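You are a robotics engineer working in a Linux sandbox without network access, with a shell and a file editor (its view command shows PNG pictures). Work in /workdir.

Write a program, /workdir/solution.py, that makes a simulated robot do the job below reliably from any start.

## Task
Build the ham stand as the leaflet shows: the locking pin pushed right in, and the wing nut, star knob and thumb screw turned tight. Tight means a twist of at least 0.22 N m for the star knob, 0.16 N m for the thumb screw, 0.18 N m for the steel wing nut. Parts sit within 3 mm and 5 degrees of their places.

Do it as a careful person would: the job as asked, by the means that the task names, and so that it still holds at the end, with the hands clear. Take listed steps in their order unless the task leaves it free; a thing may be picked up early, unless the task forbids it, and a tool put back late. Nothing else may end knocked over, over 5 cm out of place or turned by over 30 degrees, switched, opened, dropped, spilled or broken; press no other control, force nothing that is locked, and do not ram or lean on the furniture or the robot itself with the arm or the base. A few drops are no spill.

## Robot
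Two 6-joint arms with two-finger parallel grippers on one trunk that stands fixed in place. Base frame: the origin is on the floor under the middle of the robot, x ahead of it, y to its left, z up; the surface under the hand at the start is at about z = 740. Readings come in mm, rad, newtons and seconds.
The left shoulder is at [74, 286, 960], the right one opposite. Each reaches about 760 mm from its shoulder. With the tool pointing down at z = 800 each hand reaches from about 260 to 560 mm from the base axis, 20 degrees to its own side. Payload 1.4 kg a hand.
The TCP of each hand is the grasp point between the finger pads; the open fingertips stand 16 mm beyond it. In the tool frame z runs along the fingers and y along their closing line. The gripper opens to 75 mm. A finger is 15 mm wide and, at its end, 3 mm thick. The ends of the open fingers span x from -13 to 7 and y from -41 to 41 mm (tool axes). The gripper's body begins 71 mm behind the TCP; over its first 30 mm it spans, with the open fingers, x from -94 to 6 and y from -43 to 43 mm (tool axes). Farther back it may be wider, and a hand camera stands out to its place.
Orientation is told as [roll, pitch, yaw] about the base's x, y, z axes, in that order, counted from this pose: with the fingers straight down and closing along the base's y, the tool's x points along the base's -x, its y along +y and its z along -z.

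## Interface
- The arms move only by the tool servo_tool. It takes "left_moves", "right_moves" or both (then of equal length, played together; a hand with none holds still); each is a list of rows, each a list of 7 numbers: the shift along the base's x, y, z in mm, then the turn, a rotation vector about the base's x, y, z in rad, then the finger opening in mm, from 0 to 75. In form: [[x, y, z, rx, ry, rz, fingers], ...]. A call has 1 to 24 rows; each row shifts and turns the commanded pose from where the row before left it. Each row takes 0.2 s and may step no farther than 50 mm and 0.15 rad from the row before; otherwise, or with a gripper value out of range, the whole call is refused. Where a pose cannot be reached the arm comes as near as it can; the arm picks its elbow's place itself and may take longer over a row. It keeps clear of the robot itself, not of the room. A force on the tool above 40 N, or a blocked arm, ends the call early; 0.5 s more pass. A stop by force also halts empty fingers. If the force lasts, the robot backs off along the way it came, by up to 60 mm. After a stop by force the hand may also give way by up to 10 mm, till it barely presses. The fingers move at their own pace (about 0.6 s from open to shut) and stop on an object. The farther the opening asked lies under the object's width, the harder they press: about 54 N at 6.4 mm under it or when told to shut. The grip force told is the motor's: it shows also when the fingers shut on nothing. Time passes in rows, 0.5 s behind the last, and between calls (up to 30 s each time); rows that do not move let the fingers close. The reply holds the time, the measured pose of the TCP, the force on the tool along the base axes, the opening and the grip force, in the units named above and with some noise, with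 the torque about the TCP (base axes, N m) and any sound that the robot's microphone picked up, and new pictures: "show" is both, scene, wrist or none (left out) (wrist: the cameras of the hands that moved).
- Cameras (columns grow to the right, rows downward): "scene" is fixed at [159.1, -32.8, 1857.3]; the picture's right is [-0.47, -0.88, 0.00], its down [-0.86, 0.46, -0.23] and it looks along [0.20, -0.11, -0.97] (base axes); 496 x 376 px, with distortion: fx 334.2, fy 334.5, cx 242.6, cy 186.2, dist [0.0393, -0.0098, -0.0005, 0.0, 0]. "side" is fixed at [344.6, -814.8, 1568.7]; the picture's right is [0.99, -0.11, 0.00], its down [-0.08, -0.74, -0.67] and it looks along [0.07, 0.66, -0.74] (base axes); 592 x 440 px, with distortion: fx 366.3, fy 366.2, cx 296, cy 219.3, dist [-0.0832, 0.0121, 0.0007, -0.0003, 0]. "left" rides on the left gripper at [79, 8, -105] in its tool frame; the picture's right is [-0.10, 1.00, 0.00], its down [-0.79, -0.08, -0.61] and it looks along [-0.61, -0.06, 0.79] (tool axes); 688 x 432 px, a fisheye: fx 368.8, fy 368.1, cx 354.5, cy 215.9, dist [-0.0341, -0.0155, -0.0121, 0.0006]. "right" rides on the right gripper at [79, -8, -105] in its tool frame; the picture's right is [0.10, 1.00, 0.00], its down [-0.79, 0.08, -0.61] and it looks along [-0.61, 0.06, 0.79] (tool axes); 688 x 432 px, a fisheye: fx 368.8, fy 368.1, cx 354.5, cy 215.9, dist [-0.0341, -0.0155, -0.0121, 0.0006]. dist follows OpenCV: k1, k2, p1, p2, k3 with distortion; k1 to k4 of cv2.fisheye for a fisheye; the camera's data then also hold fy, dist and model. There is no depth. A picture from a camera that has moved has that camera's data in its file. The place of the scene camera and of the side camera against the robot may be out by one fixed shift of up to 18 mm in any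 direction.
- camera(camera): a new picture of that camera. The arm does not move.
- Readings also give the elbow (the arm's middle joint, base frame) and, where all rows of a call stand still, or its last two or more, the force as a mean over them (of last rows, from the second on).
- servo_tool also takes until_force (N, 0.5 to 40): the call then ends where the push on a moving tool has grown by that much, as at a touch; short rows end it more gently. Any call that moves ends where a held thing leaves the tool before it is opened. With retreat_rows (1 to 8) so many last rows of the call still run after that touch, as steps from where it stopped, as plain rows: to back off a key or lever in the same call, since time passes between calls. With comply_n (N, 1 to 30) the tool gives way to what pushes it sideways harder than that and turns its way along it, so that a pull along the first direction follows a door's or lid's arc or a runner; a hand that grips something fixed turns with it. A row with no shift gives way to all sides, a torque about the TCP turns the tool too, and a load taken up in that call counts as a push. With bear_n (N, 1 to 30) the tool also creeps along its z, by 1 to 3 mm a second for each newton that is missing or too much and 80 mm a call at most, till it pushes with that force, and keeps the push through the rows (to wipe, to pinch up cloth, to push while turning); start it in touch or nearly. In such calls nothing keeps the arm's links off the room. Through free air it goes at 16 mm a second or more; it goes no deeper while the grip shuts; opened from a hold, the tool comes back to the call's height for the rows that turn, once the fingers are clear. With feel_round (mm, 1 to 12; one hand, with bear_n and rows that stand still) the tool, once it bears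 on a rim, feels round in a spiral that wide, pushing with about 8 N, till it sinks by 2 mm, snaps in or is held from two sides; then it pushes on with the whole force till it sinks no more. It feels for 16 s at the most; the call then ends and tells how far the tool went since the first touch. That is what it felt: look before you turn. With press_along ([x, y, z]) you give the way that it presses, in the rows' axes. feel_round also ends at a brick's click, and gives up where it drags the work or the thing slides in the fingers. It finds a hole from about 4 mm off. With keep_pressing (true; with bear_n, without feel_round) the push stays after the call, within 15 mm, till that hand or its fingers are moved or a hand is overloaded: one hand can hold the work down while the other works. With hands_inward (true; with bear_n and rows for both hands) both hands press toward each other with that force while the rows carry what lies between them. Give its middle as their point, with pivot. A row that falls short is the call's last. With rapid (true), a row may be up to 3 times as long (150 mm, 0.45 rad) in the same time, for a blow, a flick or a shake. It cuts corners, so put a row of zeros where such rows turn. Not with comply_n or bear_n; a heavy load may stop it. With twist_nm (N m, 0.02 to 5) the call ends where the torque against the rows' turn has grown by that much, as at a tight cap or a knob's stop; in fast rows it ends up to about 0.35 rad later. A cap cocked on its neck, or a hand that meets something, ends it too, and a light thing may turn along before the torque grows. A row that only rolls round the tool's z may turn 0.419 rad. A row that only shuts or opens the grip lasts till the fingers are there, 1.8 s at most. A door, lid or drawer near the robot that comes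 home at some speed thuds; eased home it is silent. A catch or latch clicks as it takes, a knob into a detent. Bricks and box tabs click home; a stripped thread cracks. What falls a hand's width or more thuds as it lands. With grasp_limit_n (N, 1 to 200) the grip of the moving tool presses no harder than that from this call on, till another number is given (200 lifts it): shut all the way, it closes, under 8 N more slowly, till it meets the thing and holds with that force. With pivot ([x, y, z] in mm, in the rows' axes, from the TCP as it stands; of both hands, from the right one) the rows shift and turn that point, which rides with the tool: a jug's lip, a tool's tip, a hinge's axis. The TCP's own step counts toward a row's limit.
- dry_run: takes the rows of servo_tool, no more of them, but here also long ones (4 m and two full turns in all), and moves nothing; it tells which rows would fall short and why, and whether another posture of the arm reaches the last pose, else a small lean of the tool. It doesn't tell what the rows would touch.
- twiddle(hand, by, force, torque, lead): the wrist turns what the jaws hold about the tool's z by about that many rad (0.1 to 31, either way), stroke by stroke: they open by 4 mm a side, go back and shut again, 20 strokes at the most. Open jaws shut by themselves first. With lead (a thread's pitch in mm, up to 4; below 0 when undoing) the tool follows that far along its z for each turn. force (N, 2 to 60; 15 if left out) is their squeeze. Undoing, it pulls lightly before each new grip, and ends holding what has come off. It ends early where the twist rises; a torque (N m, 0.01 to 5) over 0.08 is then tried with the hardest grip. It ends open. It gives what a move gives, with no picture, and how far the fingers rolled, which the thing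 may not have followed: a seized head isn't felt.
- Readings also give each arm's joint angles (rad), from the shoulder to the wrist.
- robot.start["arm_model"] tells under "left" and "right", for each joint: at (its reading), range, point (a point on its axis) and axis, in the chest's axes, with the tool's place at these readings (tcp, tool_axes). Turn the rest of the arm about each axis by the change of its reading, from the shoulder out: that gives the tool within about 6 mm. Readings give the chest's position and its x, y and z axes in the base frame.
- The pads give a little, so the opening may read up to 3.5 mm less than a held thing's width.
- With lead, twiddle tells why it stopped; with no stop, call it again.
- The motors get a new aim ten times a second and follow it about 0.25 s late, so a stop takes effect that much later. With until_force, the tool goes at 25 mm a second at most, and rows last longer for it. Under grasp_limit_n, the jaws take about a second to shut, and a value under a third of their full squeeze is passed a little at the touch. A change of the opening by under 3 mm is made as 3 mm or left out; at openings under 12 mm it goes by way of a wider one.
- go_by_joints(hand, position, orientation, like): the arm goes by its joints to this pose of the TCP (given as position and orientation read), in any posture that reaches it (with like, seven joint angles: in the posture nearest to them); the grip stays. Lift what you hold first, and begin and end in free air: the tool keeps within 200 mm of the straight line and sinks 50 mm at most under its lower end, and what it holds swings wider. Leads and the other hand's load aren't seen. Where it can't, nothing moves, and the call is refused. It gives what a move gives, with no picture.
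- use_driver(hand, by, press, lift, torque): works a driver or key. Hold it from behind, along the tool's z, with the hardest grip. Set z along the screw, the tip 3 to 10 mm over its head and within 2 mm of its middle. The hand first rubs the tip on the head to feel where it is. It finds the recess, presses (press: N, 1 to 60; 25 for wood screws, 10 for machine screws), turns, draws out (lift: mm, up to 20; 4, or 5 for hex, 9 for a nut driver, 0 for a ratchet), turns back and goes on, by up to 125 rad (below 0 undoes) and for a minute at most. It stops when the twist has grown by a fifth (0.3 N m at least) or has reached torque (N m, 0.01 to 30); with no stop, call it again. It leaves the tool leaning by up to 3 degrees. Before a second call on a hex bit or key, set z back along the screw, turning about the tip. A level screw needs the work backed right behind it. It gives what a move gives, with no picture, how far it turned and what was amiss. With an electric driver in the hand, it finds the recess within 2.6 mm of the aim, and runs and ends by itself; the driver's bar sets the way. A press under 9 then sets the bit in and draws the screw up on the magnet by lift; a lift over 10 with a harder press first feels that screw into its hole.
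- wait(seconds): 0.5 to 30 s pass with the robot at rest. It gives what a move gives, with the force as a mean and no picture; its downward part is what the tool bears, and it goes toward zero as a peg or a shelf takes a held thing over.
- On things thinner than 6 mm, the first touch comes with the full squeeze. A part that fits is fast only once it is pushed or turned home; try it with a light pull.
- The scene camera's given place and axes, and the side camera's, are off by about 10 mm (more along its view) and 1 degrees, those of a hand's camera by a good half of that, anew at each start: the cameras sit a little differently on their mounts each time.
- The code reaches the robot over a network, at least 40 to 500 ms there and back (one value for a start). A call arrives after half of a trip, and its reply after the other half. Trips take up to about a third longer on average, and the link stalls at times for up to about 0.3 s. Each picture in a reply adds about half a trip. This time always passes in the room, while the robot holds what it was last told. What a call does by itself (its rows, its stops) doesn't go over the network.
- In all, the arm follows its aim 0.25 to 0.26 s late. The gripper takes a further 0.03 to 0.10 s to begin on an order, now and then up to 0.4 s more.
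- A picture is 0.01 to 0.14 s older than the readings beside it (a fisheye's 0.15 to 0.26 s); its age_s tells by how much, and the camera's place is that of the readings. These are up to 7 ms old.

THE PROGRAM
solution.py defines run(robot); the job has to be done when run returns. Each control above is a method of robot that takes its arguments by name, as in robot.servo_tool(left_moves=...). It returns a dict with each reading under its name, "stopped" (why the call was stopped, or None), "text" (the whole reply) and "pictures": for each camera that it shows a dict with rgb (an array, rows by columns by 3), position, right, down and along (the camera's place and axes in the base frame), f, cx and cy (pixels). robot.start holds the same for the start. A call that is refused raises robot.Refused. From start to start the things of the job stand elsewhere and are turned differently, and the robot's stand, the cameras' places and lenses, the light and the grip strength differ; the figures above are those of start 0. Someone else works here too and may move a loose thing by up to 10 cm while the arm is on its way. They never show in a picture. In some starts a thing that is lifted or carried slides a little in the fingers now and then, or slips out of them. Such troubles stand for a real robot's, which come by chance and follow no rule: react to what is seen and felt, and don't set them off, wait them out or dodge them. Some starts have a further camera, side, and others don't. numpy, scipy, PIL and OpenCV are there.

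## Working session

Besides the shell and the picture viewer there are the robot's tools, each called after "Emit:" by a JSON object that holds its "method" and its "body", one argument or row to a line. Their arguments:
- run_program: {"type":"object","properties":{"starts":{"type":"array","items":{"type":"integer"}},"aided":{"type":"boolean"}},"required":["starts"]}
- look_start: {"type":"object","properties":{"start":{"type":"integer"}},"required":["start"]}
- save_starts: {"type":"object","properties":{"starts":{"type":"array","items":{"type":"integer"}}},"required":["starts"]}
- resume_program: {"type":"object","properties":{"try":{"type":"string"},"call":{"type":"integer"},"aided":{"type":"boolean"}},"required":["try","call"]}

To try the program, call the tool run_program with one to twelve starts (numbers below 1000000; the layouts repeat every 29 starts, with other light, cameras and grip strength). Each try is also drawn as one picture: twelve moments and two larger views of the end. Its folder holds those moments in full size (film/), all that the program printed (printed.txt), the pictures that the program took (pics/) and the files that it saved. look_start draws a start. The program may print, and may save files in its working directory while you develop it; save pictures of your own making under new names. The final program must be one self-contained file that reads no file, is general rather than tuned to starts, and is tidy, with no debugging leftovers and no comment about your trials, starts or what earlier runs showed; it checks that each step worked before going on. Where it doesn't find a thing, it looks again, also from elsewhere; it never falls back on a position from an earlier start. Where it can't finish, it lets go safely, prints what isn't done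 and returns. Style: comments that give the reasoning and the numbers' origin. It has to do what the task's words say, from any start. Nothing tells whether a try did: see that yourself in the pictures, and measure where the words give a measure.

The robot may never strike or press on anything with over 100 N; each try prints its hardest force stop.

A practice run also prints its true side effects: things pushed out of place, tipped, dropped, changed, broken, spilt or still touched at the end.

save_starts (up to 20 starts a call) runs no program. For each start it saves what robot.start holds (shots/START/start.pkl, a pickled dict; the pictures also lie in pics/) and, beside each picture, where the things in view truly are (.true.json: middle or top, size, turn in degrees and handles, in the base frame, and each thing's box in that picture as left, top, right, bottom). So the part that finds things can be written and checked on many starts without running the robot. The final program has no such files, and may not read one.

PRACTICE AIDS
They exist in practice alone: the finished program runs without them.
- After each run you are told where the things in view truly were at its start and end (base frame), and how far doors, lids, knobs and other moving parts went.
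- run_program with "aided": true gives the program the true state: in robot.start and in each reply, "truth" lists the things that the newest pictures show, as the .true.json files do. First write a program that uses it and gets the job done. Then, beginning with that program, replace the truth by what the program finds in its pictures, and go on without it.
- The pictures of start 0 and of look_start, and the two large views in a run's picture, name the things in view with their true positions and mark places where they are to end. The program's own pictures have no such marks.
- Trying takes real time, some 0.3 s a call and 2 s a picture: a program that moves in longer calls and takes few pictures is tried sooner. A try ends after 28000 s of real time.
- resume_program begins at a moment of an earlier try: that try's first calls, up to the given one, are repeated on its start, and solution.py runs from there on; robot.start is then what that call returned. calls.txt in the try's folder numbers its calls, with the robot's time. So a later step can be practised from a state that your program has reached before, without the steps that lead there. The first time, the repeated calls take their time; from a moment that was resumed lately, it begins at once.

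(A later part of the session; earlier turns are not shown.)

```bash
cd /workdir && cat src/f_bench.py src/h_plans.py
```

```text
# ------------------------------------------------------------------ the bench

# Balls along an arm: shares of the five points that forward() gives, and radii.
LINK_SHARES = np.array([[1 - s, s, 0, 0, 0] for s in (0, 0.25, 0.5, 0.75)]
                       + [[0, 1 - s, s, 0, 0] for s in np.linspace(0, 1, 6)] + [[0, 0, 0, 1, 0], [0, 0, 0, 0, 1]])
LINK_RADII = np.array([45, 38, 38, 38, 45, 45, 45, 42, 40, 40, 42, 44])
FLOOR = TABLE - 2  # a fingertip may bear on the table


class Bench:
    """Both arms and the things on the table: seeing them, and moving among them."""

    def __init__(self, robot):
        self.belief, self.things = Belief(), {}
        self.table = Frame(self.belief, None, np.eye(4), np.zeros(6))
        # Until the table is surveyed the hands stay above its tallest part and near the robot.
        self.floor, self.top = TABLE + 190, Solid(box((150, 900), (-700, 520), (0, 2000)))
        self.left, self.right = self.arms = [Arm(robot, self.belief, name) for name in ("left", "right")]
        self.rng = np.random.default_rng(0)
        for arm in self.arms:
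            self.find_mount(arm, View(robot.start["pictures"][arm.name]))

    def other(self, arm):
        return self.right if arm is self.left else self.left

    def add(self, kind):
        if kind not in self.things:
            self.things[kind] = Thing(self.table, kind)
        return self.things[kind]

    def others(self, *kinds):
        """The things whose places are known, but for some."""
        return [thing for thing in self.things.values() if not thing.lost and thing.kind not in kinds]

    # -- seeing

    def find_mount(self, arm, view):
        """The fingers in the picture tell how the camera sits on the hand."""
        seen = inv(arm.camera.local)
        slopes = -adjoint(arm.camera.local) @ arm.camera.slopes_in(arm)
        prior = self.belief.predict(slopes) + np.diag([0.3, 0.1, 0.3, 0.002, 0.002, 0.002]) ** 2
        fit = Fit(view, fingers(round(arm.opening, 1)), seen, prior, [(PALM, seen, 2)])
        if fit.support > 0.5:
            self.belief.learn(slopes, prior, fit.twist, fit.covariance)
        return fit

    def screens(self, arm, things):
        """What may hide some things from a hand's camera."""
        back = inv(arm.camera.pose)
        out = [(model, back @ hand.pose, margin) for hand, margin in ((arm, 0.8), (self.other(arm), 2.5))
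               for model in (hand.model, PALM)[hand in things:]]
        return out + [(other.model, back @ other.pose, -0.3) for other in self.others() if other not in things]

    def fit(self, arm, view, thing, screens=None, turn=np.eye(4)):
        """Fits a thing together with what sits on it at a known place."""
        riders = [other for other in self.things.values() if other.parent is thing and other.doubt < 1.5]
        model = Group([(thing.model, np.eye(4))] + [(rider.model, rider.local) for rider in riders])
        seen = inv(arm.camera.pose) @ thing.pose @ turn
        slopes = adjoint(inv(turn)) @ thing.slopes_in(arm.camera)
        # No fit is better than the model and the lens: some 0.1 mm, and of the distance
        # 0.2 %, or as much as 0.3 mm are of the thing's size.
        middle = apply(seen, thing.model.middle)
        sight = seen[:3, :3].T @ middle
        floor = np.diag([0.1] * 3 + [0.1 / thing.model.radius] * 3) ** 2
        floor[:3, :3] += max(0.002, 0.3 / thing.model.radius) ** 2 * np.outer(sight, sight)
        carry = adjoint(pose(thing.model.middle))
        prior = self.belief.predict(slopes) + carry @ floor @ carry.T
        fit = Fit(view, model, seen, prior, screens or self.screens(arm, [thing, *riders]))
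        fit.slopes, fit.prior = slopes, prior
        return fit

    def observe(self, arm, view, thing, least=None, screens=None, wary=False):
        """Corrects the belief by a thing's edges in a new picture; tells whether they were there.

        If wary, a middling fit is tried again as though the thing had been nudged and the arm were farther off.
        """
        fit = self.fit(arm, view, thing, screens)
        if wary and fit.count > 8 and (fit.support < 0.6 or fit.surprise > 15):
            before = self.belief.covariance.copy()
            arm.shake(1, 1.5)
            thing.nudge()
            wide = self.fit(arm, view, thing, screens)
            if wide.evidence > fit.evidence + 2 + 0.02 * fit.count:
                fit = wide
            else:
                self.belief.covariance = before
        found = fit.count > 8 and fit.support > (least or thing.support) and fit.surprise < 40
        thing.unseen = 0 if found else thing.unseen + (fit.count > 30)  # pictures in a row that should have shown it
        if found:
            self.belief.learn(fit.slopes, fit.prior, fit.twist, fit.covariance)
        return found

    def scan(self, arm, view, wanted):
        """Observes what steadies the view, the stand as far as it is built and the other hand if that is near, and then the wanted things."""
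        parents, found = [thing.parent for thing in self.things.values()], {}
        stand = [thing for thing in self.things.values() if thing.kind is BOARD or thing in parents]
        hands = [hand for hand in self.arms if hand is not arm and apart(hand.pose, arm.camera.pose)[0] < 330]
        for thing in sorted({*stand, *hands, *wanted}, key=lambda thing: (thing not in stand, thing not in hands, -thing.model.radius)):
            found[thing] = self.observe(arm, view, thing, wary=thing in (*wanted, *hands))
        return all(found[thing] for thing in wanted)

    # -- keeping clear

    def clearance(self, arm, joints, opening, ignore=(), load=None, others=None):
        """The least gap in mm between the arm and anything else, for a stack of joint angles.

        load is (kind, pose in the tool) of a thing in the hand; others are the other arm's angles and opening, if not its present ones.
        """
        tools, points = forward(arm.side, joints)
        balls = hand_balls(round(opening))
        if load:
            balls = np.vstack([balls, np.pad(apply(load[1], load[0].skin), ((0, 0), (0, 1)))])
        links = LINK_SHARES @ points
        centres = np.concatenate([apply(tools, balls[:, :3]), links[:, 4:]], axis=1)
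        radii = np.r_[balls[:, 3], LINK_RADII[4:] + 8]
        x, y, z = np.moveaxis(centres, -1, 0)
        # The controller keeps the hand off the robot's stand, going by the motors' angles. Dry runs
        # show what it avoids: the slab under the shoulders, the arms' feet and the pole.
        palm = apply(forward(arm.side, joints - arm.errors[:6])[0] - tools, [(0, 0, -90)])
        u, v, w = np.moveaxis(centres + palm, -1, 0)
        wall = self.top.planes[self.top.planes[:, 1].argmax()]
        gaps = np.min([z - self.floor, -(centres @ wall[:3] + wall[3]),  # the table, and the wall on its left
                       np.maximum(u - 169, w - 862), np.maximum(np.hypot(u - 60, abs(v) - 300) - 68, w - 1000),
                       np.maximum(u - 40, abs(v) - 90)], axis=0)
        obstacles = [(thing.model, thing.pose) for thing in self.things.values() if thing not in ignore and thing is not arm.held]
        other = self.other(arm)
        if other not in ignore:
            angles, width = others or (other.joints, other.opening)
            tool, points = forward(other.side, angles)
            obstacles.append((hand_body(round(width)), tool))
            spans = cdist(centres.reshape(-1, 3), LINK_SHARES @ points) - LINK_RADII - 10
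            gaps = np.minimum(gaps, spans.min(axis=1).reshape(gaps.shape))
        low, high = centres.min(axis=(0, 1)) - 70, centres.max(axis=(0, 1)) + 70
        exact = np.full(len(tools), np.inf)
        for model, where in obstacles:
            middle = apply(where, model.middle)
            if (middle > low - model.radius).all() and (middle < high + model.radius).all():
                near = (x - middle[0]) ** 2 + (y - middle[1]) ** 2 + (z - middle[2]) ** 2 < (model.radius + 30 + radii) ** 2
                if near.any():
                    gap = model.gap(apply(inv(where), centres[near]))
                    gaps[near] = np.minimum(gaps[near], gap)
                    # An edge can slip between the balls, so close calls are checked against the fingers' faces.
                    for k in np.unique(np.nonzero(near)[0][gap < 7]):
                        if (gaps[k] > radii).all():
                            edges = apply(inv(tools[k]) @ where, model.points)
                            edges = edges[(abs(edges - (-30, 0, -18)) < (45, opening / 2 + 30, 42)).all(axis=1)]
                            exact[k] = fingers(round(opening)).distance(edges).min(initial=exact[k])
        # The hand must also miss its own arm, up to the middle of the forearm.
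        some = np.flatnonzero(radii[:len(balls)] > 18).tolist() + list(range(0, len(balls), 12))
        own = np.linalg.norm(centres[:, some, None] - links[:, None, :8], axis=-1) - radii[some, None] - LINK_RADII[:8]
        return np.min([(gaps - radii).min(axis=1), exact - 1, own.min(axis=(1, 2)) + 10], axis=0)

    def back_off(self, arm):
        """Takes a hand 40 mm away from what it touches: back along its fingers if that is free and in reach, else aslant or up."""
        side, _, back = -arm.pose[:3, :3].T
        ways = [back] + [back * np.cos(a) + side * np.sin(a) for a in np.array([30, -30, 60, -60, 90, -90]) * DEG] + [back + Z, Z]
        best = -np.inf, []
        for way in ways:
            path = arm.line(shifted(arm.pose, 40 * unit(way)), 5)
            if len(path):
                gaps = self.clearance(arm, path, arm.opening, load=arm.load)
                best = max(best, (gaps.clip(max=2).sum() + 2 * min(gaps[-1], 12) + len(path), path), key=lambda entry: entry[0])
                if len(path) > 7 and gaps[-1] > 8 and gaps.min() > min(gaps[0], 0) - 1:
                    break
        arm.friction.blur(5)
        arm.follow(best[1], free=False)

    def route(self, arm, goal, opening, room):
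        """Corners of a path in joint space that keeps 20 mm off, as far as its ends allow; None if it finds none."""
        start, load = arm.joints, arm.load
        ends = self.clearance(arm, np.array([start, goal]), opening, load=load)
        if ends[1] < room:
            raise Trouble(f"the {arm.name} arm has no room where it is to go")
        lever = np.array([450, 450, 400, 250, 180, 100])

        def length(a, b):
            return np.linalg.norm((a - b) * lever, axis=-1)

        def free(a, b):
            joints = np.linspace(a, b, int(length(a, b) / 15) + 2)[1:]
            wanted = np.minimum(margin, np.minimum(ends[0] + margin / 130 * length(joints, start),
                                                   ends[1] + margin / 130 * length(joints, goal)) - 1.5)
            return all((self.clearance(arm, joints[k::3], opening, load=load) >= wanted[k::3]).all()
                       for k in range(min(3, len(joints))))

        trees, margin = [[[start]], [[goal]]], 20  # each node is the path from its root
        path = [start, goal] if free(start, goal) else None
        for attempt in range(400):
            if path:
                break
            margin = np.interp(attempt, (60, 250), (20, 6))
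            if attempt % 2:  # the way out of a narrow end is the step that gains most room, and leads mostly upward
                tree = trees[attempt // 2 % 2]
                node = tree[self.rng.integers(len(tree))][-1]
                aim = arm.solve(shifted(forward(arm.side, node)[0], self.rng.normal(50 * Z, 30)) @ pose(turn=self.rng.normal(0, 0.12, 3)))[0]
                if attempt % 3 == 0:
                    steps = self.rng.normal(0, 8, (20, 6)) / lever
                    gaps = self.clearance(arm, np.vstack([node + share * steps for share in (0.4, 1, 2)]), opening, load=load)
                    aim = node + 2 * steps[((3, 2, 1) @ gaps.reshape(3, -1).clip(max=30)).argmax()]
            else:            # and so do ways round: shoulder back, elbow open
                aim = start + self.rng.uniform(-0.1, 1.1) * (goal - start)
                aim += min(0.3 + attempt / 40, 2) * self.rng.normal([0, -0.25, -0.05, 0, 0, 0], 0.25)
                aim[1:4] -= 0 if attempt % 4 else (0.05, 0.15, -0.1)
            again, room = arm.solve(forward(arm.side, aim)[0])
            if room < 0.04 or abs(again - aim).max() > 1e-6:
                continue
            joined = []
            for tree in trees:
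                for branch in sorted(tree, key=lambda nodes: length(nodes[-1], aim))[:2]:
                    if free(branch[-1], aim):
                        tree.append(branch + [aim])
                        joined.append(tree[-1])
                        break
            if len(joined) == 2:
                path = joined[0] + joined[1][-2::-1]
        for k in range(len(path or ()) - 2, 0, -1):
            if free(path[k - 1], path[k + 1]):
                del path[k]
        return path

    def travel(self, arm, goal, opening=None, room=-2):
        """Goes by a free way to link angles, if these leave it so many mm of room."""
        def loose():  # nothing touches the fingers or stands between them
            openings = np.linspace(arm.opening, arm.opening if opening is None else opening, 4).round()
            return min(self.clearance(arm, arm.joints[None], width, load=arm.load)[0] for width in set(openings)) > 0

        for _ in range(3):
            if not loose():
                note('back off', self.clearance(arm, arm.joints[None], arm.opening, load=arm.load))
                self.back_off(arm)
            if opening is not None and opening < arm.opening - 3 and loose() and self.clearance(arm, goal[None], arm.opening)[0] < 10:
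                arm.clasp(opening)
            corners = self.route(arm, goal, max(arm.opening, opening or 0), room)
            if not corners:
                note('no way', arm.name)
                self.back_off(arm)
                continue
            path = []
            for a, b in zip(corners, corners[1:]):
                # Short first and last steps keep the arm from swinging wide.
                count = int(abs(b - a).max() / 0.08) + 3
                shares = np.linspace(0, 1, count + 1)[1:]
                path += list(a + (b - a) * (0.15 * shares + 0.85 * shares ** 2 * (3 - 2 * shares))[:, None])
            stopped = arm.follow(path, opening if loose() else None)
            arrived = not stopped and abs(arm.joints - goal).max() < 0.06
            if not arrived or (abs(arm.friction.offset).max() > 0.025 and not arm.held):
                arm.recover()
            if arrived:
                if opening not in (None, arm.order):
                    arm.clasp(opening)
                return
        raise Trouble(f"the {arm.name} arm finds no free way")


# ------------------------------------------------------------------ choosing grasps

BACK = pose((0, 0, -40))  # the open hand comes and goes along its fingers, from this far
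LIFT = 45 * Z             # enough to draw the ring and the screw out of the holder


class Grasp:
    """The tool's pose in a part's frame, the width that it holds and how far it opens to take it."""

    def __init__(self, tool, width, depth, play, skew=0.0, cost=0.0):
        self.tool, self.width, self.depth, self.skew, self.cost = tool, width, depth, skew, cost
        self.opening = min(round(width + play + 45 * skew), OPEN)

    def holds(self, opening):
        """Whether shut fingers stand this far apart on the part. Their pads give a little."""
        return max(self.width - 5, 0.4) < opening < self.width + 2.5 + 30 * self.skew

    def room(self, other):
        """The gap that this hand keeps as it comes, shuts, opens and goes, while another holds the same part."""
        wide, shut = hand_balls(self.opening), hand_balls(round(self.width))
        balls = np.vstack([wide, wide + (0, 0, -8, 0), wide + (0, 0, -20, 0), shut, (wide + shut) / 2])
        return (hand_body(round(other.width)).gap(apply(inv(other.tool) @ self.tool, balls[:, :3])) - balls[:, 3]).min()


@functools.lru_cache(maxsize=None)
def grasps(kind, skew=0.0):
    """All ways to hold a part. Skewed ones only serve to fetch a part that lies badly."""
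    out = []
    for middle, axis, width, *tips in kind.pinches:
        across = unit(np.cross(axis, np.cross(X if abs(axis[2]) > 0.7 else Z, axis)))
        turns = [rot(skew * rot(axis * angle * DEG) @ across) for angle in range(0, 360, 45)]
        # The pads grip near their tips: the part lies 5 to 12 mm beyond the TCP.
        depths = [(5, 16, 0), (9, 16, 0.15), (10 if tips else 12, 16 if width > 10 else 8, 0.6)]
        for turn, (depth, play, cost), sign, angle in itertools.product(
                turns if skew else turns[:1], depths, (1, -1), np.arange(0, 360, 7.5)):
            along = rot(axis * angle * DEG) @ across
            axes = turn @ np.column_stack([np.cross(sign * axis, along), sign * axis, along])
            grasp = Grasp(pose(middle - depth * axes[:, 2], axes), width, depth, play, skew,
                          cost + norm(middle - kind.model.middle) / 50 + 4 * skew + 0.5 * len(tips) + (width > 60))
            x, _, z = apply(inv(grasp.tool), np.reshape(tips, (-1, 3))).T
            if (np.min([16 - z, 7 - x, x - np.interp(-z, -FINGER_Z, FINGER_BACK)], axis=0) < 0.7).any():
                continue
            wide = hand_balls(grasp.opening)
            balls = np.vstack([wide, wide + (0, 0, -20, 0), wide if skew else hand_balls(round(width + 4))])
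            if (kind.model.gap(apply(grasp.tool, balls[:, :3])) - balls[:, 3]).min() > 0:
                out.append(grasp)
    return out


@functools.lru_cache(maxsize=None)
def pokes():
    """All ways to set the shut fingertips on the end of the pin's head. The straighter, the stiffer the arm."""
    out = []
    for axes in Rotation.random(3000, 0).as_matrix():
        tool = pose((0, -25.7, 0) - axes @ (2, 0, 16), axes)
        points = apply(tool, hand_balls(0)[:, :3])
        beyond = points[(abs(points[:, [0, 2]]) < 11).all(axis=1), 1].max() + 25.7
        if axes[2, 2] < 0 and beyond < 6:
            out.append(Grasp(shifted(tool, -beyond * Y), 0, 16, 0, cost=2 * (1 - axes[1, 2])))
    return out


def over_table(holds, where):
    """Which of some grasps keep the open hand over the table while the part is at a pose."""
    return np.array([hand_heights(where @ grasp.tool, grasp.opening).min() > FLOOR + 0.9 for grasp in holds])


class Planner:
    """Weighs grasps by how well the arms reach them and how free the hand stays."""

    def __init__(self, bench):
        self.bench, self.rng, self.tried = bench, bench.rng, []

    def wear(self, thing, arm, holds):
        """A grasp that has been tried before, and its neighbours, cost more, so that a new attempt differs."""
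        tools, costs = np.array([grasp.tool for grasp in holds]), np.zeros(len(holds))
        for old in (grasp.tool for what, hand, grasp in self.tried if (what, hand) == (thing, arm)):
            costs += np.exp(-(((tools - old)[:, :3] * (2, 2, 2, 0.07)) ** 2).sum(axis=(1, 2)))
        return costs + [grasp.cost for grasp in holds]

    def costs(self, arm, thing, tools, openings, shift, give=0):
        """The cost of holding a thing at each tool pose, of moving it by shift and of coming or leaving empty.

        openings has two columns: the fingers open, and shut on the thing. The hand may brush other things by give mm.
        """
        joints, room = arm.solve(np.array([tools, tools @ BACK, shifted(tools, shift)]))
        room = room.min(axis=0)
        gaps, ignore = np.where(room > 0.04, np.inf, 0), (thing, self.bench.other(arm))
        for stage, share, shut in ((1, 0, 0), (1, 1, 0), (2, 1, 1), (2, 0, 1), (1, 0.3, 0), (1, 0.6, 0)):
            for opening in np.unique(openings[:, shut]):
                index = np.flatnonzero((openings[:, shut] == opening) & (gaps > 0.9))
                if len(index):
                    angles = (1 - share) * joints[0, index] + share * joints[stage, index]
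                    gaps[index] = np.minimum(gaps[index], self.bench.clearance(arm, angles, opening, ignore) + give)
        return np.where(gaps > 0.9, 0.1 / room.clip(0.04) + 1.5 / gaps.clip(0.9), np.inf)

    def table(self, arm, thing, holds, poses, shift, allowed=True, give=0):
        """Costs for each pose of the thing (rows) and each of some grasps (columns)."""
        tools, openings = np.array([grasp.tool for grasp in holds]), np.array([(grasp.opening, grasp.width) for grasp in holds])
        out = np.full((len(poses), len(holds)), np.inf)
        rows, columns = np.nonzero(np.broadcast_to(allowed, out.shape))
        for first in range(0, len(rows), 3000):
            i, j = rows[first:first + 3000], columns[first:first + 3000]
            out[i, j] = self.costs(arm, thing, np.array(poses)[i] @ tools[j], openings[j], shift, give)
        return out

    def spots(self, thing, ways, arm, tool, count):
        """Free places on the near half of the table for some ways of lying, in random order, out of so many tried.

        They are in an arm's reach with the tool at its pose on the thing. A small thing needs room for the hand that comes for it.
        """
        bench, kind = self.bench, thing.kind
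        ways = np.array([shifted(way, -apply(way, kind.model.middle) * (1, 1, 0)) for way in ways])
        poses = np.tile(np.eye(4), (count, 1, 1))
        poses[:, :3, :3] = about_axis(Z, self.rng.uniform(0, 2 * np.pi, count))
        poses[:, :2, 3] = self.rng.uniform((200, -480), (500, 450), (count, 2))
        poses = poses @ ways[self.rng.integers(len(ways), size=count)]
        poses = poses[arm.solve(poses @ tool)[1] > 0.04]
        others = [(other.model, inv(other.pose)) for other in bench.things.values() if other is not thing]
        for where, room in zip(poses, np.linspace(50 if kind.small else 25, 25, len(poses))):
            skin = apply(where, kind.skin)
            if bench.top.distance(skin).max() < -40 and all(model.distance(apply(back, skin)).min() > room for model, back in others):
                yield where

    def pickings(self, thing):
        """Grasps with the least skew that gets hold of a thing where it lies, and each able arm's costs of them."""
        for give, skew in itertools.product((0, 2.5), np.array([0, 12, 24, 36]) * DEG):
            holds = grasps(thing.kind, skew) if skew else grasps(thing.kind)
            costs = {arm: self.table(arm, thing, holds, [thing.pose], LIFT, give=give)[0] + 4 * give for arm in self.bench.arms}
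            costs = {arm: row + self.wear(thing, arm, holds) for arm, row in costs.items() if row.min() < np.inf}
            if costs:
                break
        return holds, costs

    def draw(self, costs, spread=0.7):
        """A random index, the likelier the cheaper."""
        return np.argmin(costs - spread * self.rng.gumbel(size=costs.shape))

    def meeting(self, thing, giver, given, taken):
        """The cost and the thing's pose of a hand-over between two grasps."""
        bench, taker = self.bench, self.bench.other(giver)
        poses = np.tile(np.eye(4), (400, 1, 1))
        poses[:, :3, :3] = Rotation.random(400, self.rng).as_matrix()
        poses[:, :3, 3] = self.rng.uniform((300, -120, 860), (500, 120, 1050), (400, 3))
        ends = [(giver, given), (taker, taken)]
        room = np.min([arm.solve(poses @ grasp.tool @ back)[1] for arm, grasp in ends for back in (np.eye(4), BACK)], axis=0)
        for k in np.argsort(-room)[:4]:
            if room[k] > 0.15:
                joints = {arm: arm.solve(poses[k] @ grasp.tool @ np.array([np.eye(4), BACK]))[0] for arm, grasp in ends}
                others = {bench.other(arm): (joints[arm][0], grasp.width) for arm, grasp in ends}
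                if all(bench.clearance(arm, joints[arm], grasp.opening, (thing, bench.other(arm)), (thing.kind, inv(grasp.tool))).min() > 25
                       and bench.clearance(arm, joints[arm], grasp.opening, (thing,), others=others[arm]).min() > 5
                       for arm, grasp in ends):
                    return 0.2 / room[k], poses[k]
        return np.inf, None

    def by_hand(self, thing, arm, starts, ends):
        """A random leg that ends in the other hand: (cost, arm, its grasp, the thing's pose, the other hand's grasp)."""
        holds = grasps(thing.kind)
        for _ in range(30 if ends.min() < np.inf else 0):
            i, j = self.draw(starts), self.draw(ends)
            if holds[i].room(holds[j]) > 6 and holds[j].room(holds[i]) > 6:
                cost, where = self.meeting(thing, arm, holds[i], holds[j])
                return 3.5 + (starts[i] + cost + ends[j]) / 2, arm, holds[i], where, holds[j]
        return (np.inf,)

    def by_table(self, thing, arm, firsts, starts, ends, stand, tool):
        """A random leg that ends on the table, where the thing stands in a given way and a given grip of it is in reach."""
        for spot in itertools.islice(self.spots(thing, [stand], arm, tool, 2000), 1):
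            total = starts + self.table(arm, thing, firsts, [spot], LIFT, starts < np.inf, 1)[0]
            if total.min() < np.inf:
                rest = min((costs + self.table(hand, thing, grasps(thing.kind), [thing.kind.settled(spot)], LIFT, costs < np.inf)[0]).min()
                           for hand, costs in ends.items())
                # If no grip leads on from there, the part is at least brought within good reach.
                rest = min(rest, 22 + norm(spot[:2, 3] - (330, 0)) / 100)
                return 3 + (total.min() + rest) / 2, arm, firsts[total.argmin()], spot, None
        return (np.inf,)

    def choose(self, thing, ends):
        """The next leg toward a goal, where ends holds each arm's cost of each grasp there.

        Gives the hand and the grasp to take the thing with, the pose to bring it to
        if that grasp does not do for the goal, and the other hand's grasp if it takes over there.
        """
        kind, holds, (firsts, starts) = thing.kind, grasps(thing.kind), self.pickings(thing)
        ends = {arm: costs + self.wear(thing, arm, holds) for arm, costs in ends.items()}
        least, legs, skew = min(costs.min() for costs in ends.values()), [(np.inf,)], firsts[0].skew
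        ends = {arm: costs - least for arm, costs in ends.items()}
        for arm in () if skew else starts:
            total = starts[arm] + ends[arm] - self.wear(thing, arm, holds)
            legs.append((total.min(), arm, holds[total.argmin()], None, None))
        # The more grasps lead on from a way of lying, the likelier it is that one of them will be in reach.
        shares = np.exp(-np.minimum(*ends.values()))
        stands, risks = kind.stands + kind.makeshifts, np.repeat((0, 5), (len(kind.stands), len(kind.makeshifts)))
        hopes = risks - np.log([np.mean(shares * over_table(holds, kind.settled(stand))) + 1e-6 for stand in stands])
        again, puts = (np.array([hope + 20 * ~over_table(some, stand) for hope, stand in zip(hopes, stands)]) for some in (holds, firsts))
        onward = {arm: np.minimum(costs, 3 + again.min(axis=0)) for arm, costs in ends.items()}
        if skew:  # such a grip is too loose to turn the part over
            puts += [[20 * (stand[2, :3] @ thing.pose[2, :3] < 0.9)] for stand in stands]
        for count in range(150):
            # A second grip costs 3; the longer the search, the less it asks.
            if min(leg[0] for leg in legs) < 3.5 + count / 15:
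                break
            for arm, costs in starts.items():
                way, index = divmod(self.draw(costs + puts, 0.7 + count / 40), len(firsts))
                cost, *leg = self.by_table(thing, arm, firsts, costs, onward, stands[way], firsts[index].tool)
                legs.append((cost + risks[way], *leg))
                if not skew:
                    legs.append(self.by_hand(thing, arm, costs, ends[self.bench.other(arm)]))
        best = min(legs, key=lambda leg: leg[0])
        if best[0] == np.inf:
            raise Trouble(f"no hand can take the {thing.kind.name}")
        note('leg', thing.kind.name, round(best[0], 1), best[1].name, 'w', best[2].width, 'skew', round(best[2].skew, 2), 'direct' if best[3] is None else 'handover' if best[4] else 'spot', *([] if best[3] is None or best[4] else best[3][2, :3].round(1)))
        return best[1:]
```

```bash
cd /workdir && cat src/b_parts.py src/c_vision.py
```

```text
# ------------------------------------------------------------------ the parts
# All sizes were measured on close pictures of the parts, to about 0.3 mm.

TABLE = 740.0
HALF_TURN = yawed(np.pi)
UPRIGHT = np.eye(4)


def on_table(model, where):
    return shifted(where, Z * (TABLE - apply(where, model.corners)[:, 2].min()))


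class Kind:
    """What is known of a part before it is seen.

    rests: the ways it can lie on the table; stands: the ways to put it down, if these are others;
    perches: the ways it stands in the holder; falls: its other stable poses, by its centre of mass.
    same: turns that leave it as it is; alike: turns that change it little.
    pinches: (middle, closing line, width) of the places to take it by, then any points that the pads must cover.
    weight: in N, from its volume; the arms' sag under it agrees.
    """

    def __init__(self, name, colour, solids, step, rests=(UPRIGHT,), stands=(), perches=(), falls=(),
                 same=(), alike=(), pinches=(), weight=0.0):
        self.name, self.colour, self.model, self.weight = name, colour, Model(solids, step), weight
        self.same, self.alike, self.pinches = [np.eye(4), *same], [np.eye(4), *alike], pinches
        self.rests, self.falls = ([on_table(self.model, way) for way in ways] for ways in (rests, falls))
        self.stands, self.makeshifts = ([on_table(self.model, way @ turn) for way in ways for turn in self.same]
                                        for ways in (stands or rests, falls))
        self.perches = [pose(Z * (TABLE + height)) for height in perches]
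        cells = np.unique((self.model.points / 5).round(), axis=0, return_index=True)[1]
        self.skin, self.small = self.model.points[cells], bool(self.model.radius < 60)
        # Points all over its surface, a fifteenth of its radius apart.
        step = self.model.radius / 15
        grid = self.model.middle + step * box(*[range(-15, 16)] * 3)
        self.cloud = grid[abs(self.model.gap(grid) + 0.25 * step) < 0.6 * step]
        self.normals = unit(np.transpose([self.model.gap(self.cloud + 0.3 * axis) - self.model.gap(self.cloud - 0.3 * axis)
                                          for axis in (X, Y, Z)]))

    def settled(self, where):
        """The rest that it falls to when it is let go at a pose."""
        up = max((where[:3, :3] @ (rest @ turn)[2, :3] for rest in self.rests + self.falls for turn in self.same), key=lambda up: up[2])
        fall = unit(np.cross(up, Z)) * np.arccos(min(up[2], 1))
        return on_table(self.model, turned(where, apply(where, self.model.middle), fall))


def lying(axis, degrees=90):
    return pose(turn=axis * degrees * DEG)


def mirrored(outline):
    return [(-x, z) for x, z in outline]


def bore(radius, z, centre=(0, 0)):
    return lathe([(radius, z[0]), (radius, z[1])], centre, 16)


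def make_board():
    """Origin on the table under its middle, x toward the socket."""
    tray = Solid(box((-25, 95.3), both(46.1), (23.8, 24)))  # only its rim shows
    cross = [Solid(along_y(bore(4.6, (15.3 * side, 34.8 * side), (150, 44.5)))) for side in (-1, 1)]
    mortise = Solid(box((134.7, 165.3), both(15.3), (24, 64)))
    return Kind("board", "wood", [
        Solid(box(both(200), both(80), (6, 24)), [tray]),
        Solid(box((115.2, 184.8), both(34.8), (24, 64)), [mortise, *cross]),
        Solid(lathe([(4, 24), (4, 32), (3, 33)], (-150, 0), 16)),
        Solid(lathe([(3.2, 24), (3.2, 40.5), (1.7, 42)], (-68, 0), 16)),
    ], 3.0, rests=[], perches=[0], alike=[HALF_TURN])


def make_rest():
    """Origin under the peg hole, x along the tail."""
    solids = [Solid(box((-30, 100), both(20), (0, 3)), [Solid(bore(4.1, (0, 3))), Solid(bore(3.2, (0, 3), (82, 0)))])]
    wing = np.array([(-30, 20, 15), (22.2, 20, 15), (-22, 58.2, 48.2), (14, 58.2, 48.2)])
    for side in (-1, 1):
        solids.append(Solid(box((-30, 51.5), (17 * side, 20 * side), (3, 15.8))))
        solids.append(Solid(np.vstack([wing, wing + (0, -2.1, 2.1)]) * (1, side, 1)))
        solids.append(Solid(lathe([(2.3, 3), (2.3, 17), (0.3, 23)], (18 * side, 0), 10), smooth=True))
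    pinches = [((x, 0, 9), Y, 40) for x in (34, 44)]
    pinches += [((-2, 44 * side, 37.3), unit(np.array([0, -33.2 * side, 38.2])), 3) for side in (-1, 1)]
    return Kind("spiked rest", "steel", solids, 2.0, falls=[lying(Y, 151), lying(Y, 180), lying(Y, -104)], pinches=pinches, weight=2.3)


def make_nut():
    """Origin under the hub, wings along x.

    On its side it rolls at a touch, by 17 degrees, till one wing is down, or it nods onto both. Set on the
    rim of its base it rights itself.
    """
    wing = [(5, 1.3), (11.3, 4), (18, 12.3), (17.2, 18.8), (13.7, 21), (10.3, 20.3), (5, 9.7)]
    rolls = [yawed(side * 17 * DEG) for side in (-1, 1)]
    pinches = [((0, 0, 15), X, 36), ((-13, 0, 15), Y, 3.4), ((13, 0, 15), Y, 3.4)]
    pinches += [((0, 0, 13.5), roll[:3, 0], 35.4, (18, 0, 13.5), (-18, 0, 13.5)) for roll in rolls]
    return Kind("wing nut", "steel", [
        Solid(lathe([(6.8, 0), (6.6, 10)], sides=20), [Solid(bore(3, (0, 10)))]),
        Solid(plate(wing, both(1.7))), Solid(plate(mirrored(wing), both(1.7))),
    ], 1.0, rests=[lying(X), UPRIGHT, lying(X, 114), *(lying(X) @ roll for roll in rolls)],
        stands=[UPRIGHT, lying(X, 12), lying(X, 23), lying(X), *(lying(X) @ roll for roll in rolls)],
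        same=[HALF_TURN], pinches=pinches, weight=0.2)


def make_upright():
    """Origin under its foot, the cross hole along y."""
    return Kind("upright", "wood", [
        Solid(np.vstack([box(both(13), both(13), (0,)), box(both(15), both(15), (4, 150))]),
              [Solid(along_y(bore(4.5, both(15), (0, 20.3))))]),
        Solid(np.vstack([box(both(9), both(9), (150, 165.5)), box(both(7), both(7), (169,))])),
        Solid(lathe([(3.5, 169), (3.5, 184), (2.5, 185)], sides=16)),
    ], 2.0, rests=[UPRIGHT, lying(X), lying(Y)], same=[HALF_TURN], alike=[yawed(90 * DEG)],
        pinches=[((0, 0, z), axis, 30) for z in (135, 100, 65) for axis in (X, Y)], weight=1.1)


def make_pin():
    """Origin where the shaft leaves the head, the shaft along y."""
    return Kind("locking pin", "wood", [
        Solid(rounded(box(both(10.6), (-25.7, 0), both(10.6)), 2.5), smooth=True),
        Solid(along_y(lathe([(3.7, 0), (3.7, 58.8), (2.2, 60.3)], sides=16)), smooth=True),
    ], 1.5, falls=[lying(X)], same=[lying(Y, angle) for angle in (90, 180, 270)],
        pinches=[((0, y, 0), axis, 21.6) for axis in (X, Z) for y in (-13, -19)]
        + [((0, y, 0), rot(roll * DEG * Y) @ X, 7.6) for y in (14, 21) for roll in (-36, -24, 0, 24, 36)], weight=0.1)


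def make_arm():
    """Origin under the big hole, the small one toward -x."""
    holes = [Solid(box(both(9.1), both(9.1), (0, 20))), Solid(box((-86.1, -73.9), both(6.1), (0, 20)))]
    return Kind("wooden arm", "wood", [Solid(box((-105, 25), both(20), (0, 20)), holes)], 2.0, falls=[lying(X)],
                same=[pose((0, 0, 20), np.pi * X)], alike=[yawed(np.pi, (-80, 0, 0))],
                pinches=[((x, 0, 10), Y, 40) for x in (-20, -45, -90)] + [((x, 0, 10), Z, 20) for x in (-40, -95)],
                weight=0.75)


def make_knob():
    """Origin under the hub. Its lobes are rounded, so only their silhouette counts; the pads hold it best by two lobes' tips."""
    lobe = np.array([[r * np.cos(a * DEG), side * r * np.sin(a * DEG), 0]
                     for r, a in ((20.3, 4), (19.3, 12), (16.7, 32)) for side in (-1, 1)] + [[-3, 0, 0]])
    lobe = np.vstack([lobe + 9.5 * Z, lobe + 19.8 * Z, 0.75 * lobe + 23 * Z])
    turns = [yawed(angle * DEG) for angle in range(0, 360, 60)]
    solids = [Solid(lathe([(14.3, 0), (14.3, 9.5)]), smooth=True)]
    solids += [Solid(apply(turn, lobe), smooth=True) for turn in turns]
    return Kind("star knob", "dark", solids, 1.5, falls=[lying(X, 180), lying(X), lying(X, 67)], same=turns[1:], alike=[yawed(30 * DEG)],
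                pinches=[((0, 0, z), turn[:3, 0], width) for z, width in ((14, 37.6), (3.5, 28.6)) for turn in turns[:3]], weight=0.3)


def make_ring():
    """Origin on top of the square peg, the ring's axis along x."""
    def hoop(radius):
        return along_x(lathe([(radius, -11), (radius, 11)], (0, 42), 48))
    band = [((0, 33.7 * np.sin(a), 42 + 33.7 * np.cos(a)), X, 22) for a in np.array([0, 50, -50, 90, -90]) * DEG]
    return Kind("hoof ring", "steel", [
        Solid(hoop(35.5), [Solid(hoop(32))]),
        Solid(box(both(11), both(9.4), (74, 86)), [Solid(bore(3.8, (76, 86)))]),
        Solid(box(both(11), both(11), (0, 8.3))),
        Solid(np.vstack([box(both(6), both(6), (-14.5, 0)), box(both(4), both(4), (-18,))])),
    ], 2.0, rests=[lying(Y)], perches=[45], falls=[lying(X, 58)], same=[HALF_TURN],
        pinches=[*band, ((0, 0, 81), Y, 18.8)], weight=2.2)


def make_screw():
    """Origin at the tip, the paddle along x. Lying, it rolls on its collar till an edge of the paddle is down."""
    paddle = [(8.4, 44), (17, 52), (17, 60.7), (15.5, 63.3), (12, 65)]
    rolls = [yawed(angle * DEG) for angle in (0, -21, 21)]
    pinches = [((0, 0, 56), X, 34), ((0, 0, 56), Y, 4.4), ((0, 0, 32.5), Z, 65)]
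    pinches += [((0, 0, z), roll[:3, 0], 7.3) for z in (29, 18) for roll in rolls]
    return Kind("thumb screw", "steel", [
        Solid(lathe([(2.9, 0), (3.65, 1), (3.65, 38)], sides=16)),
        Solid(lathe([(8.1, 38), (8.1, 44)], sides=20)),
        Solid(plate(paddle + mirrored(paddle), both(2.2))),
    ], 1.2, rests=[lying(X), UPRIGHT], stands=[lying(X)], perches=[7], falls=[lying(X) @ roll for roll in rolls[1:]],
        same=[HALF_TURN], pinches=pinches, weight=0.45)


def make_holder():
    holes = [Solid(box((-81, -49), both(16), (5, 45))), Solid(bore(4.4, (7, 45), (70, 0)))]
    return Kind("holder", "wood", [Solid(box(both(95), both(40), (0, 45)), holes)], 3.0, alike=[HALF_TURN])


def make_leaflet():
    """An A3 sheet. Origin in the middle of its lower edge; it leans back along y by 35 degrees."""
    foot, top = box(both(210), (0, 195), (0,)), box(both(210), (170, 195), (243,))
    return Kind("leaflet", "steel", [Solid(np.vstack([foot, top]))], 8.0)


BOARD, REST, NUT, POST, PIN = make_board(), make_rest(), make_nut(), make_upright(), make_pin()
ARM, KNOB, RING, SCREW = make_arm(), make_knob(), make_ring(), make_screw()
HOLDER, LEAFLET = make_holder(), make_leaflet()

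# ------------------------------------------------------------------ the hand
# A finger, measured on its silhouette: at each z of the tool its back edge
# and its thickness. Its front edge is straight, at x = 7, and its inner face
# draws back by 3 mm from tip to root.

FINGER_Z = np.array([16, 4.4, -10.2, -52.2])
FINGER_BACK = np.array([-3.4, -16.7, -29, -63.6])
FINGER_THICK = np.array([2.5, 4.4, 6.4, 21.5])


def finger_faces(z):
    """y of the inner and the outer face of a shut finger."""
    inner = 3.07 * (16 - z) / 70 - 0.15
    return inner, inner + np.interp(-z, -FINGER_Z, FINGER_THICK)


@functools.lru_cache(maxsize=None)
def fingers(opening):
    solids = []
    for side in (-1, 1):
        levels = [box((back, 6.9), side * (opening / 2 + np.array(finger_faces(z))), (z,))
                  for z, back in zip(FINGER_Z, FINGER_BACK)]
        solids += [Solid(np.vstack(levels[:3]), smooth=True), Solid(np.vstack(levels[2:]), smooth=True)]
    return Model(solids)


PALM = Model([Solid(box((-94, 9), both(66), (-100, -50)))], 50)


@functools.lru_cache(maxsize=None)
def hand_body(opening):
    """The hand as an obstacle to the other one: fingers, their roots, palm and motors, camera."""
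    return Model([*fingers(opening).solids, Solid(box((-97, 9), both(max(opening / 2 + 26, 46)), (-100, -48))),
                  Solid(lathe([(34, -100), (34, -200)], (-44, 0), 8)), Solid(box((-15, 103), both(25), (-130, -96)))], 50)


@functools.lru_cache(maxsize=None)
def hand_balls(opening):
    """Balls (x, y, z, radius) that cover the hand, finest at the fingertips."""
    balls = []
    for z in (16, 12, 8, 3, -3, -10, -20, -30, -41):
        back = np.interp(-z, -FINGER_Z, FINGER_BACK)
        for x in np.linspace(back, 7, int((7 - back) / (5 if z > -12 else 12)) + 2):
            balls += [(x, side * (opening / 2 + y), z, 0) for y in finger_faces(z) for side in (-1, 1)]
    balls += [(x, side * (opening / 2 + y), -57, 8)                    # the fingers' roots
              for x in np.linspace(-87, 0, 7) for y in (10, 17) for side in (-1, 1)]
    balls += [(x, y, -80, 17) for x in (-78, -55, -33, -10) for y in (-28, 0, 28)]
    balls += [(-44, 0, z, 32) for z in (-115, -145)]                   # the motors
    balls += [(x, 0, -121, 7) for x in (0, 20, 40, 60)]                # the camera's rod
    balls += [(86, y, -113, 17) for y in (-8, 8)]                      # the camera
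    balls = np.array(balls)
    # The hand's turn is less sure than its place, so the balls grow toward the wrist.
    balls[:, 3] += 0.03 * (16 - balls[:, 2])
    return balls


def hand_heights(tool, opening):
    """The lowest z of each of these balls; the first 32 make the fingertips."""
    return hand_balls(opening) @ (*tool[2, :3], -1) + tool[2, 3]


# ------------------------------------------------------------------ pictures

class View:
    """A hand camera's picture with its fisheye lens. The camera's frame is right, down, along."""

    def __init__(self, picture):
        self.rgb = np.asarray(picture["rgb"])
        self.size = np.array(self.rgb.shape[1::-1])
        self.focal = np.array([picture["f"], picture["fy"]])
        self.centre = np.array([picture["cx"], picture["cy"]])
        self.dist = np.asarray(picture["dist"], float)
        axes = np.column_stack([picture[name] for name in ("right", "down", "along")])
        self.told = pose(picture["position"], Rotation.from_matrix(axes).as_matrix())
        # In logarithms a shadow shifts the first channel only, and a colour
        # cast adds a constant; the 12 keeps the grain of dark parts small.
        r, g, b = np.moveaxis(np.log(self.rgb.astype(np.float32) + 12), 2, 0)
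        self.channels = cv2.GaussianBlur(np.dstack([(r + g + b) / 3, r - g, g - b]), (0, 0), 0.6)

    def project(self, points):
        x, y, z = np.moveaxis(points, -1, 0)
        k, radius = self.dist, np.hypot(x, y) + 1e-9
        angle = np.arctan2(radius, z)
        a2 = np.minimum(angle, 1.15) ** 2
        scale = angle * (1 + a2 * (k[0] + a2 * (k[1] + a2 * (k[2] + a2 * k[3])))) / radius
        return np.stack([x * scale, y * scale], axis=-1) * self.focal + self.centre

    def inside(self, pixels, margin=4):
        # The lens's circle ends about 355 px from the middle.
        return (((pixels > margin) & (pixels < self.size - 1 - margin)).all(axis=-1)
                & (np.linalg.norm(pixels - self.centre, axis=-1) < 345))


def sample(image, pixels):
    pixels = pixels.astype(np.float32)
    return cv2.remap(image, pixels[..., 0], pixels[..., 1], cv2.INTER_LINEAR,
                     borderMode=cv2.BORDER_REPLICATE)


class Edges:
    """A model's visible edges in one view, and the picture's contrast across them."""

    STEP = 0.5  # px between samples across an edge

    def __init__(self, view, model, seen, others, reach):
        eye = inv(seen)[:3, 3]
        index = model.outline(eye)
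        points = apply(seen, model.points[index])
        keep = view.inside(view.project(points))
        for other, other_seen, grow in others:
            back = inv(other_seen)
            keep[keep] = ~other.hides(back[:3, 3], apply(back, points[keep]), grow)
        self.index, points = index[keep], points[keep]
        self.view, self.points = view, model.points[self.index]
        self.pixels = view.project(points)
        along = view.project(points + 0.1 * model.tangents[self.index] @ seen[:3, :3].T) - self.pixels
        # A point stands for as many pixels of edge as it covers, up to the
        # 5 px over which its contrast is averaged.
        self.weight = np.minimum(10 * np.linalg.norm(along, axis=1) * model.length[self.index], 5) / 5
        along = unit(along)
        self.normals = along @ [[0, 1], [-1, 0]]
        self.offsets = np.arange(-reach - 2, reach + 2.1, self.STEP)
        self.contrast = np.zeros((len(points), len(self.offsets)), np.float32)
        if len(points):
            line = self.pixels[:, None] + self.offsets[:, None] * self.normals[:, None]
            colour = sum(sample(view.channels, line + s * along[:, None]) for s in (-2, -1, 0, 1, 2)) / 5
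            step = (colour[:, 4:] - colour[:, :-4]) * np.float32([1, 2.5, 1.5])
            self.contrast[:, 2:-2] = np.linalg.norm(step, axis=2)

    def shift(self, seen):
        """How far each point moves across its edge when the model is seen at this pose."""
        return ((self.view.project(apply(seen, self.points)) - self.pixels) * self.normals).sum(axis=1)


def peaks(contrast, offsets):
    """Offsets and strengths (0 to 1) of the contrast's maxima along each line."""
    a, b, c = contrast[:, :-2], contrast[:, 1:-1], contrast[:, 2:]
    top = (b > a) & (b >= c)
    place = offsets[1:-1] + Edges.STEP * 0.5 * (a - c) / np.minimum(a - 2 * b + c, -1e-6) * top
    # Grain and wood figure give steps of about 0.05; true edges mostly over 0.15.
    return place, np.where(top, b ** 2 / (b ** 2 + 0.12 ** 2), 0)


def search(slopes, place, strength, weight, mean, reach, rng):
    """The state, in units of its prior, that lays the most points on edges."""
    grid = np.arange(-reach, reach + 0.1, 0.5)
    hits = np.zeros((len(place), len(grid)), np.float32)
    rows, columns = np.nonzero(strength)
    cells = np.round((place[rows, columns] + reach) * 2).astype(int).clip(0, len(grid) - 1)
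    hits[rows, cells] = strength[rows, columns]
    hits[:, [0, -1]] = 0
    some = rng.permutation(len(place))[:250]
    hits, slopes, weight = hits[some], slopes[some], weight[some] * len(place) / len(some)
    states, spread = mean[None], 1.0
    for width in np.geomspace(max(reach / 8, 1), 0.8, 5):
        field = hits
        for k in range(1, int(4 * width) + 1):
            near = cv2.dilate(hits, np.ones((1, 2 * k + 1), np.uint8))
            field = np.maximum(field, near * np.float32(np.exp(-0.5 * (k / 2 / width) ** 2)))
        steps = rng.standard_normal((800, len(mean))) * spread
        if len(states) > 1:
            # Stay within a few widths in the picture, but roam where the picture says little.
            values, axes = np.linalg.eigh(slopes.T @ slopes / len(slopes))
            steps = steps * np.minimum(1, 1.2 * width / spread / np.sqrt(values.clip(1e-9))) @ axes.T
        states = np.vstack([states, states[rng.integers(len(states), size=len(steps))] + steps])
        cells = (np.float32(2 * states) @ np.float32(slopes.T) + (2 * reach + 0.5)).clip(0, len(grid) - 1).astype(np.int32)
        score = field.ravel()[cells + np.arange(len(slopes), dtype=np.int32) * len(grid)] @ weight - 1.0 * ((states - mean) ** 2).sum(axis=1)
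        states, spread = states[np.argsort(-score)[:25]], spread * 0.7
    return states[0]


class Fit:
    """Fits a model's pose in one view to the edges, starting from a guess.

    prior is the covariance of the guess, as a twist in the model's frame;
    others lists what may hide the model, as (model, pose in the camera, margin).
    """

    def __init__(self, view, model, guess, prior, others):
        root = np.linalg.cholesky(prior)
        state, rng = np.zeros(6), np.random.default_rng(0)
        self.twist, self.covariance, self.seen = np.zeros(6), prior, guess
        self.count = self.score = self.support = self.evidence = self.surprise = 0.0
        # The search reaches three times as far as the guess is unsure.
        edges = Edges(view, model, guess, others, 0)
        if edges.weight.sum() < 3:
            return
        spread = 10 * np.percentile(np.linalg.norm([edges.shift(guess @ from_twist(0.1 * axis)) for axis in root.T], axis=0), 75)
        reaches = [reach for reach in (min(round(3 * spread), 45), 10) if 6 < reach <= 3 * spread + 1]
        for stage, reach in enumerate(reaches + [5, 4]):
            edges = Edges(view, model, guess @ from_twist(root @ state), others, reach)
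            if edges.weight.sum() < 3:
                return
            slopes = np.column_stack([100 * edges.shift(guess @ from_twist(root @ (state + 0.01 * axis)))
                                      for axis in np.eye(6)])
            place, strength = peaks(edges.contrast, edges.offsets)
            step = np.zeros(6)
            if stage < max(len(reaches), 1) and spread > 1:
                step = search(slopes, place, strength, edges.weight, -state, reach, rng)
            for width in (1.5, 1.2, 1.0, 0.8, 0.7, 0.6, 0.6, 0.6):
                miss = place - (slopes @ step)[:, None]
                chance = strength * np.exp(-0.5 * (miss / width) ** 2)
                total = chance.sum(axis=1)
                miss = (chance * miss).sum(axis=1) / (total + 1e-9)
                # Neighbouring points share their errors, so each counts as 1 px of noise.
                trust = edges.weight * total ** 2 / (total + 0.1) / np.maximum(total, 0.5)
                information = slopes.T @ (slopes * trust[:, None]) + np.eye(6)
                step = step + np.linalg.solve(information, slopes.T @ (trust * miss) - state - step)
            state = state + step
        self.twist, self.covariance = root @ state, root @ np.linalg.inv(information) @ root.T
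        self.seen, self.surprise = guess @ from_twist(self.twist), float(state @ state)
        self.count, self.score = float(edges.weight.sum()), float(edges.weight @ chance.max(axis=1))
        self.support = self.score / self.count
        # A wrong pose still finds edges under about a third of its points.
        self.evidence = self.score - 0.35 * self.count - 0.5 * self.surprise
```

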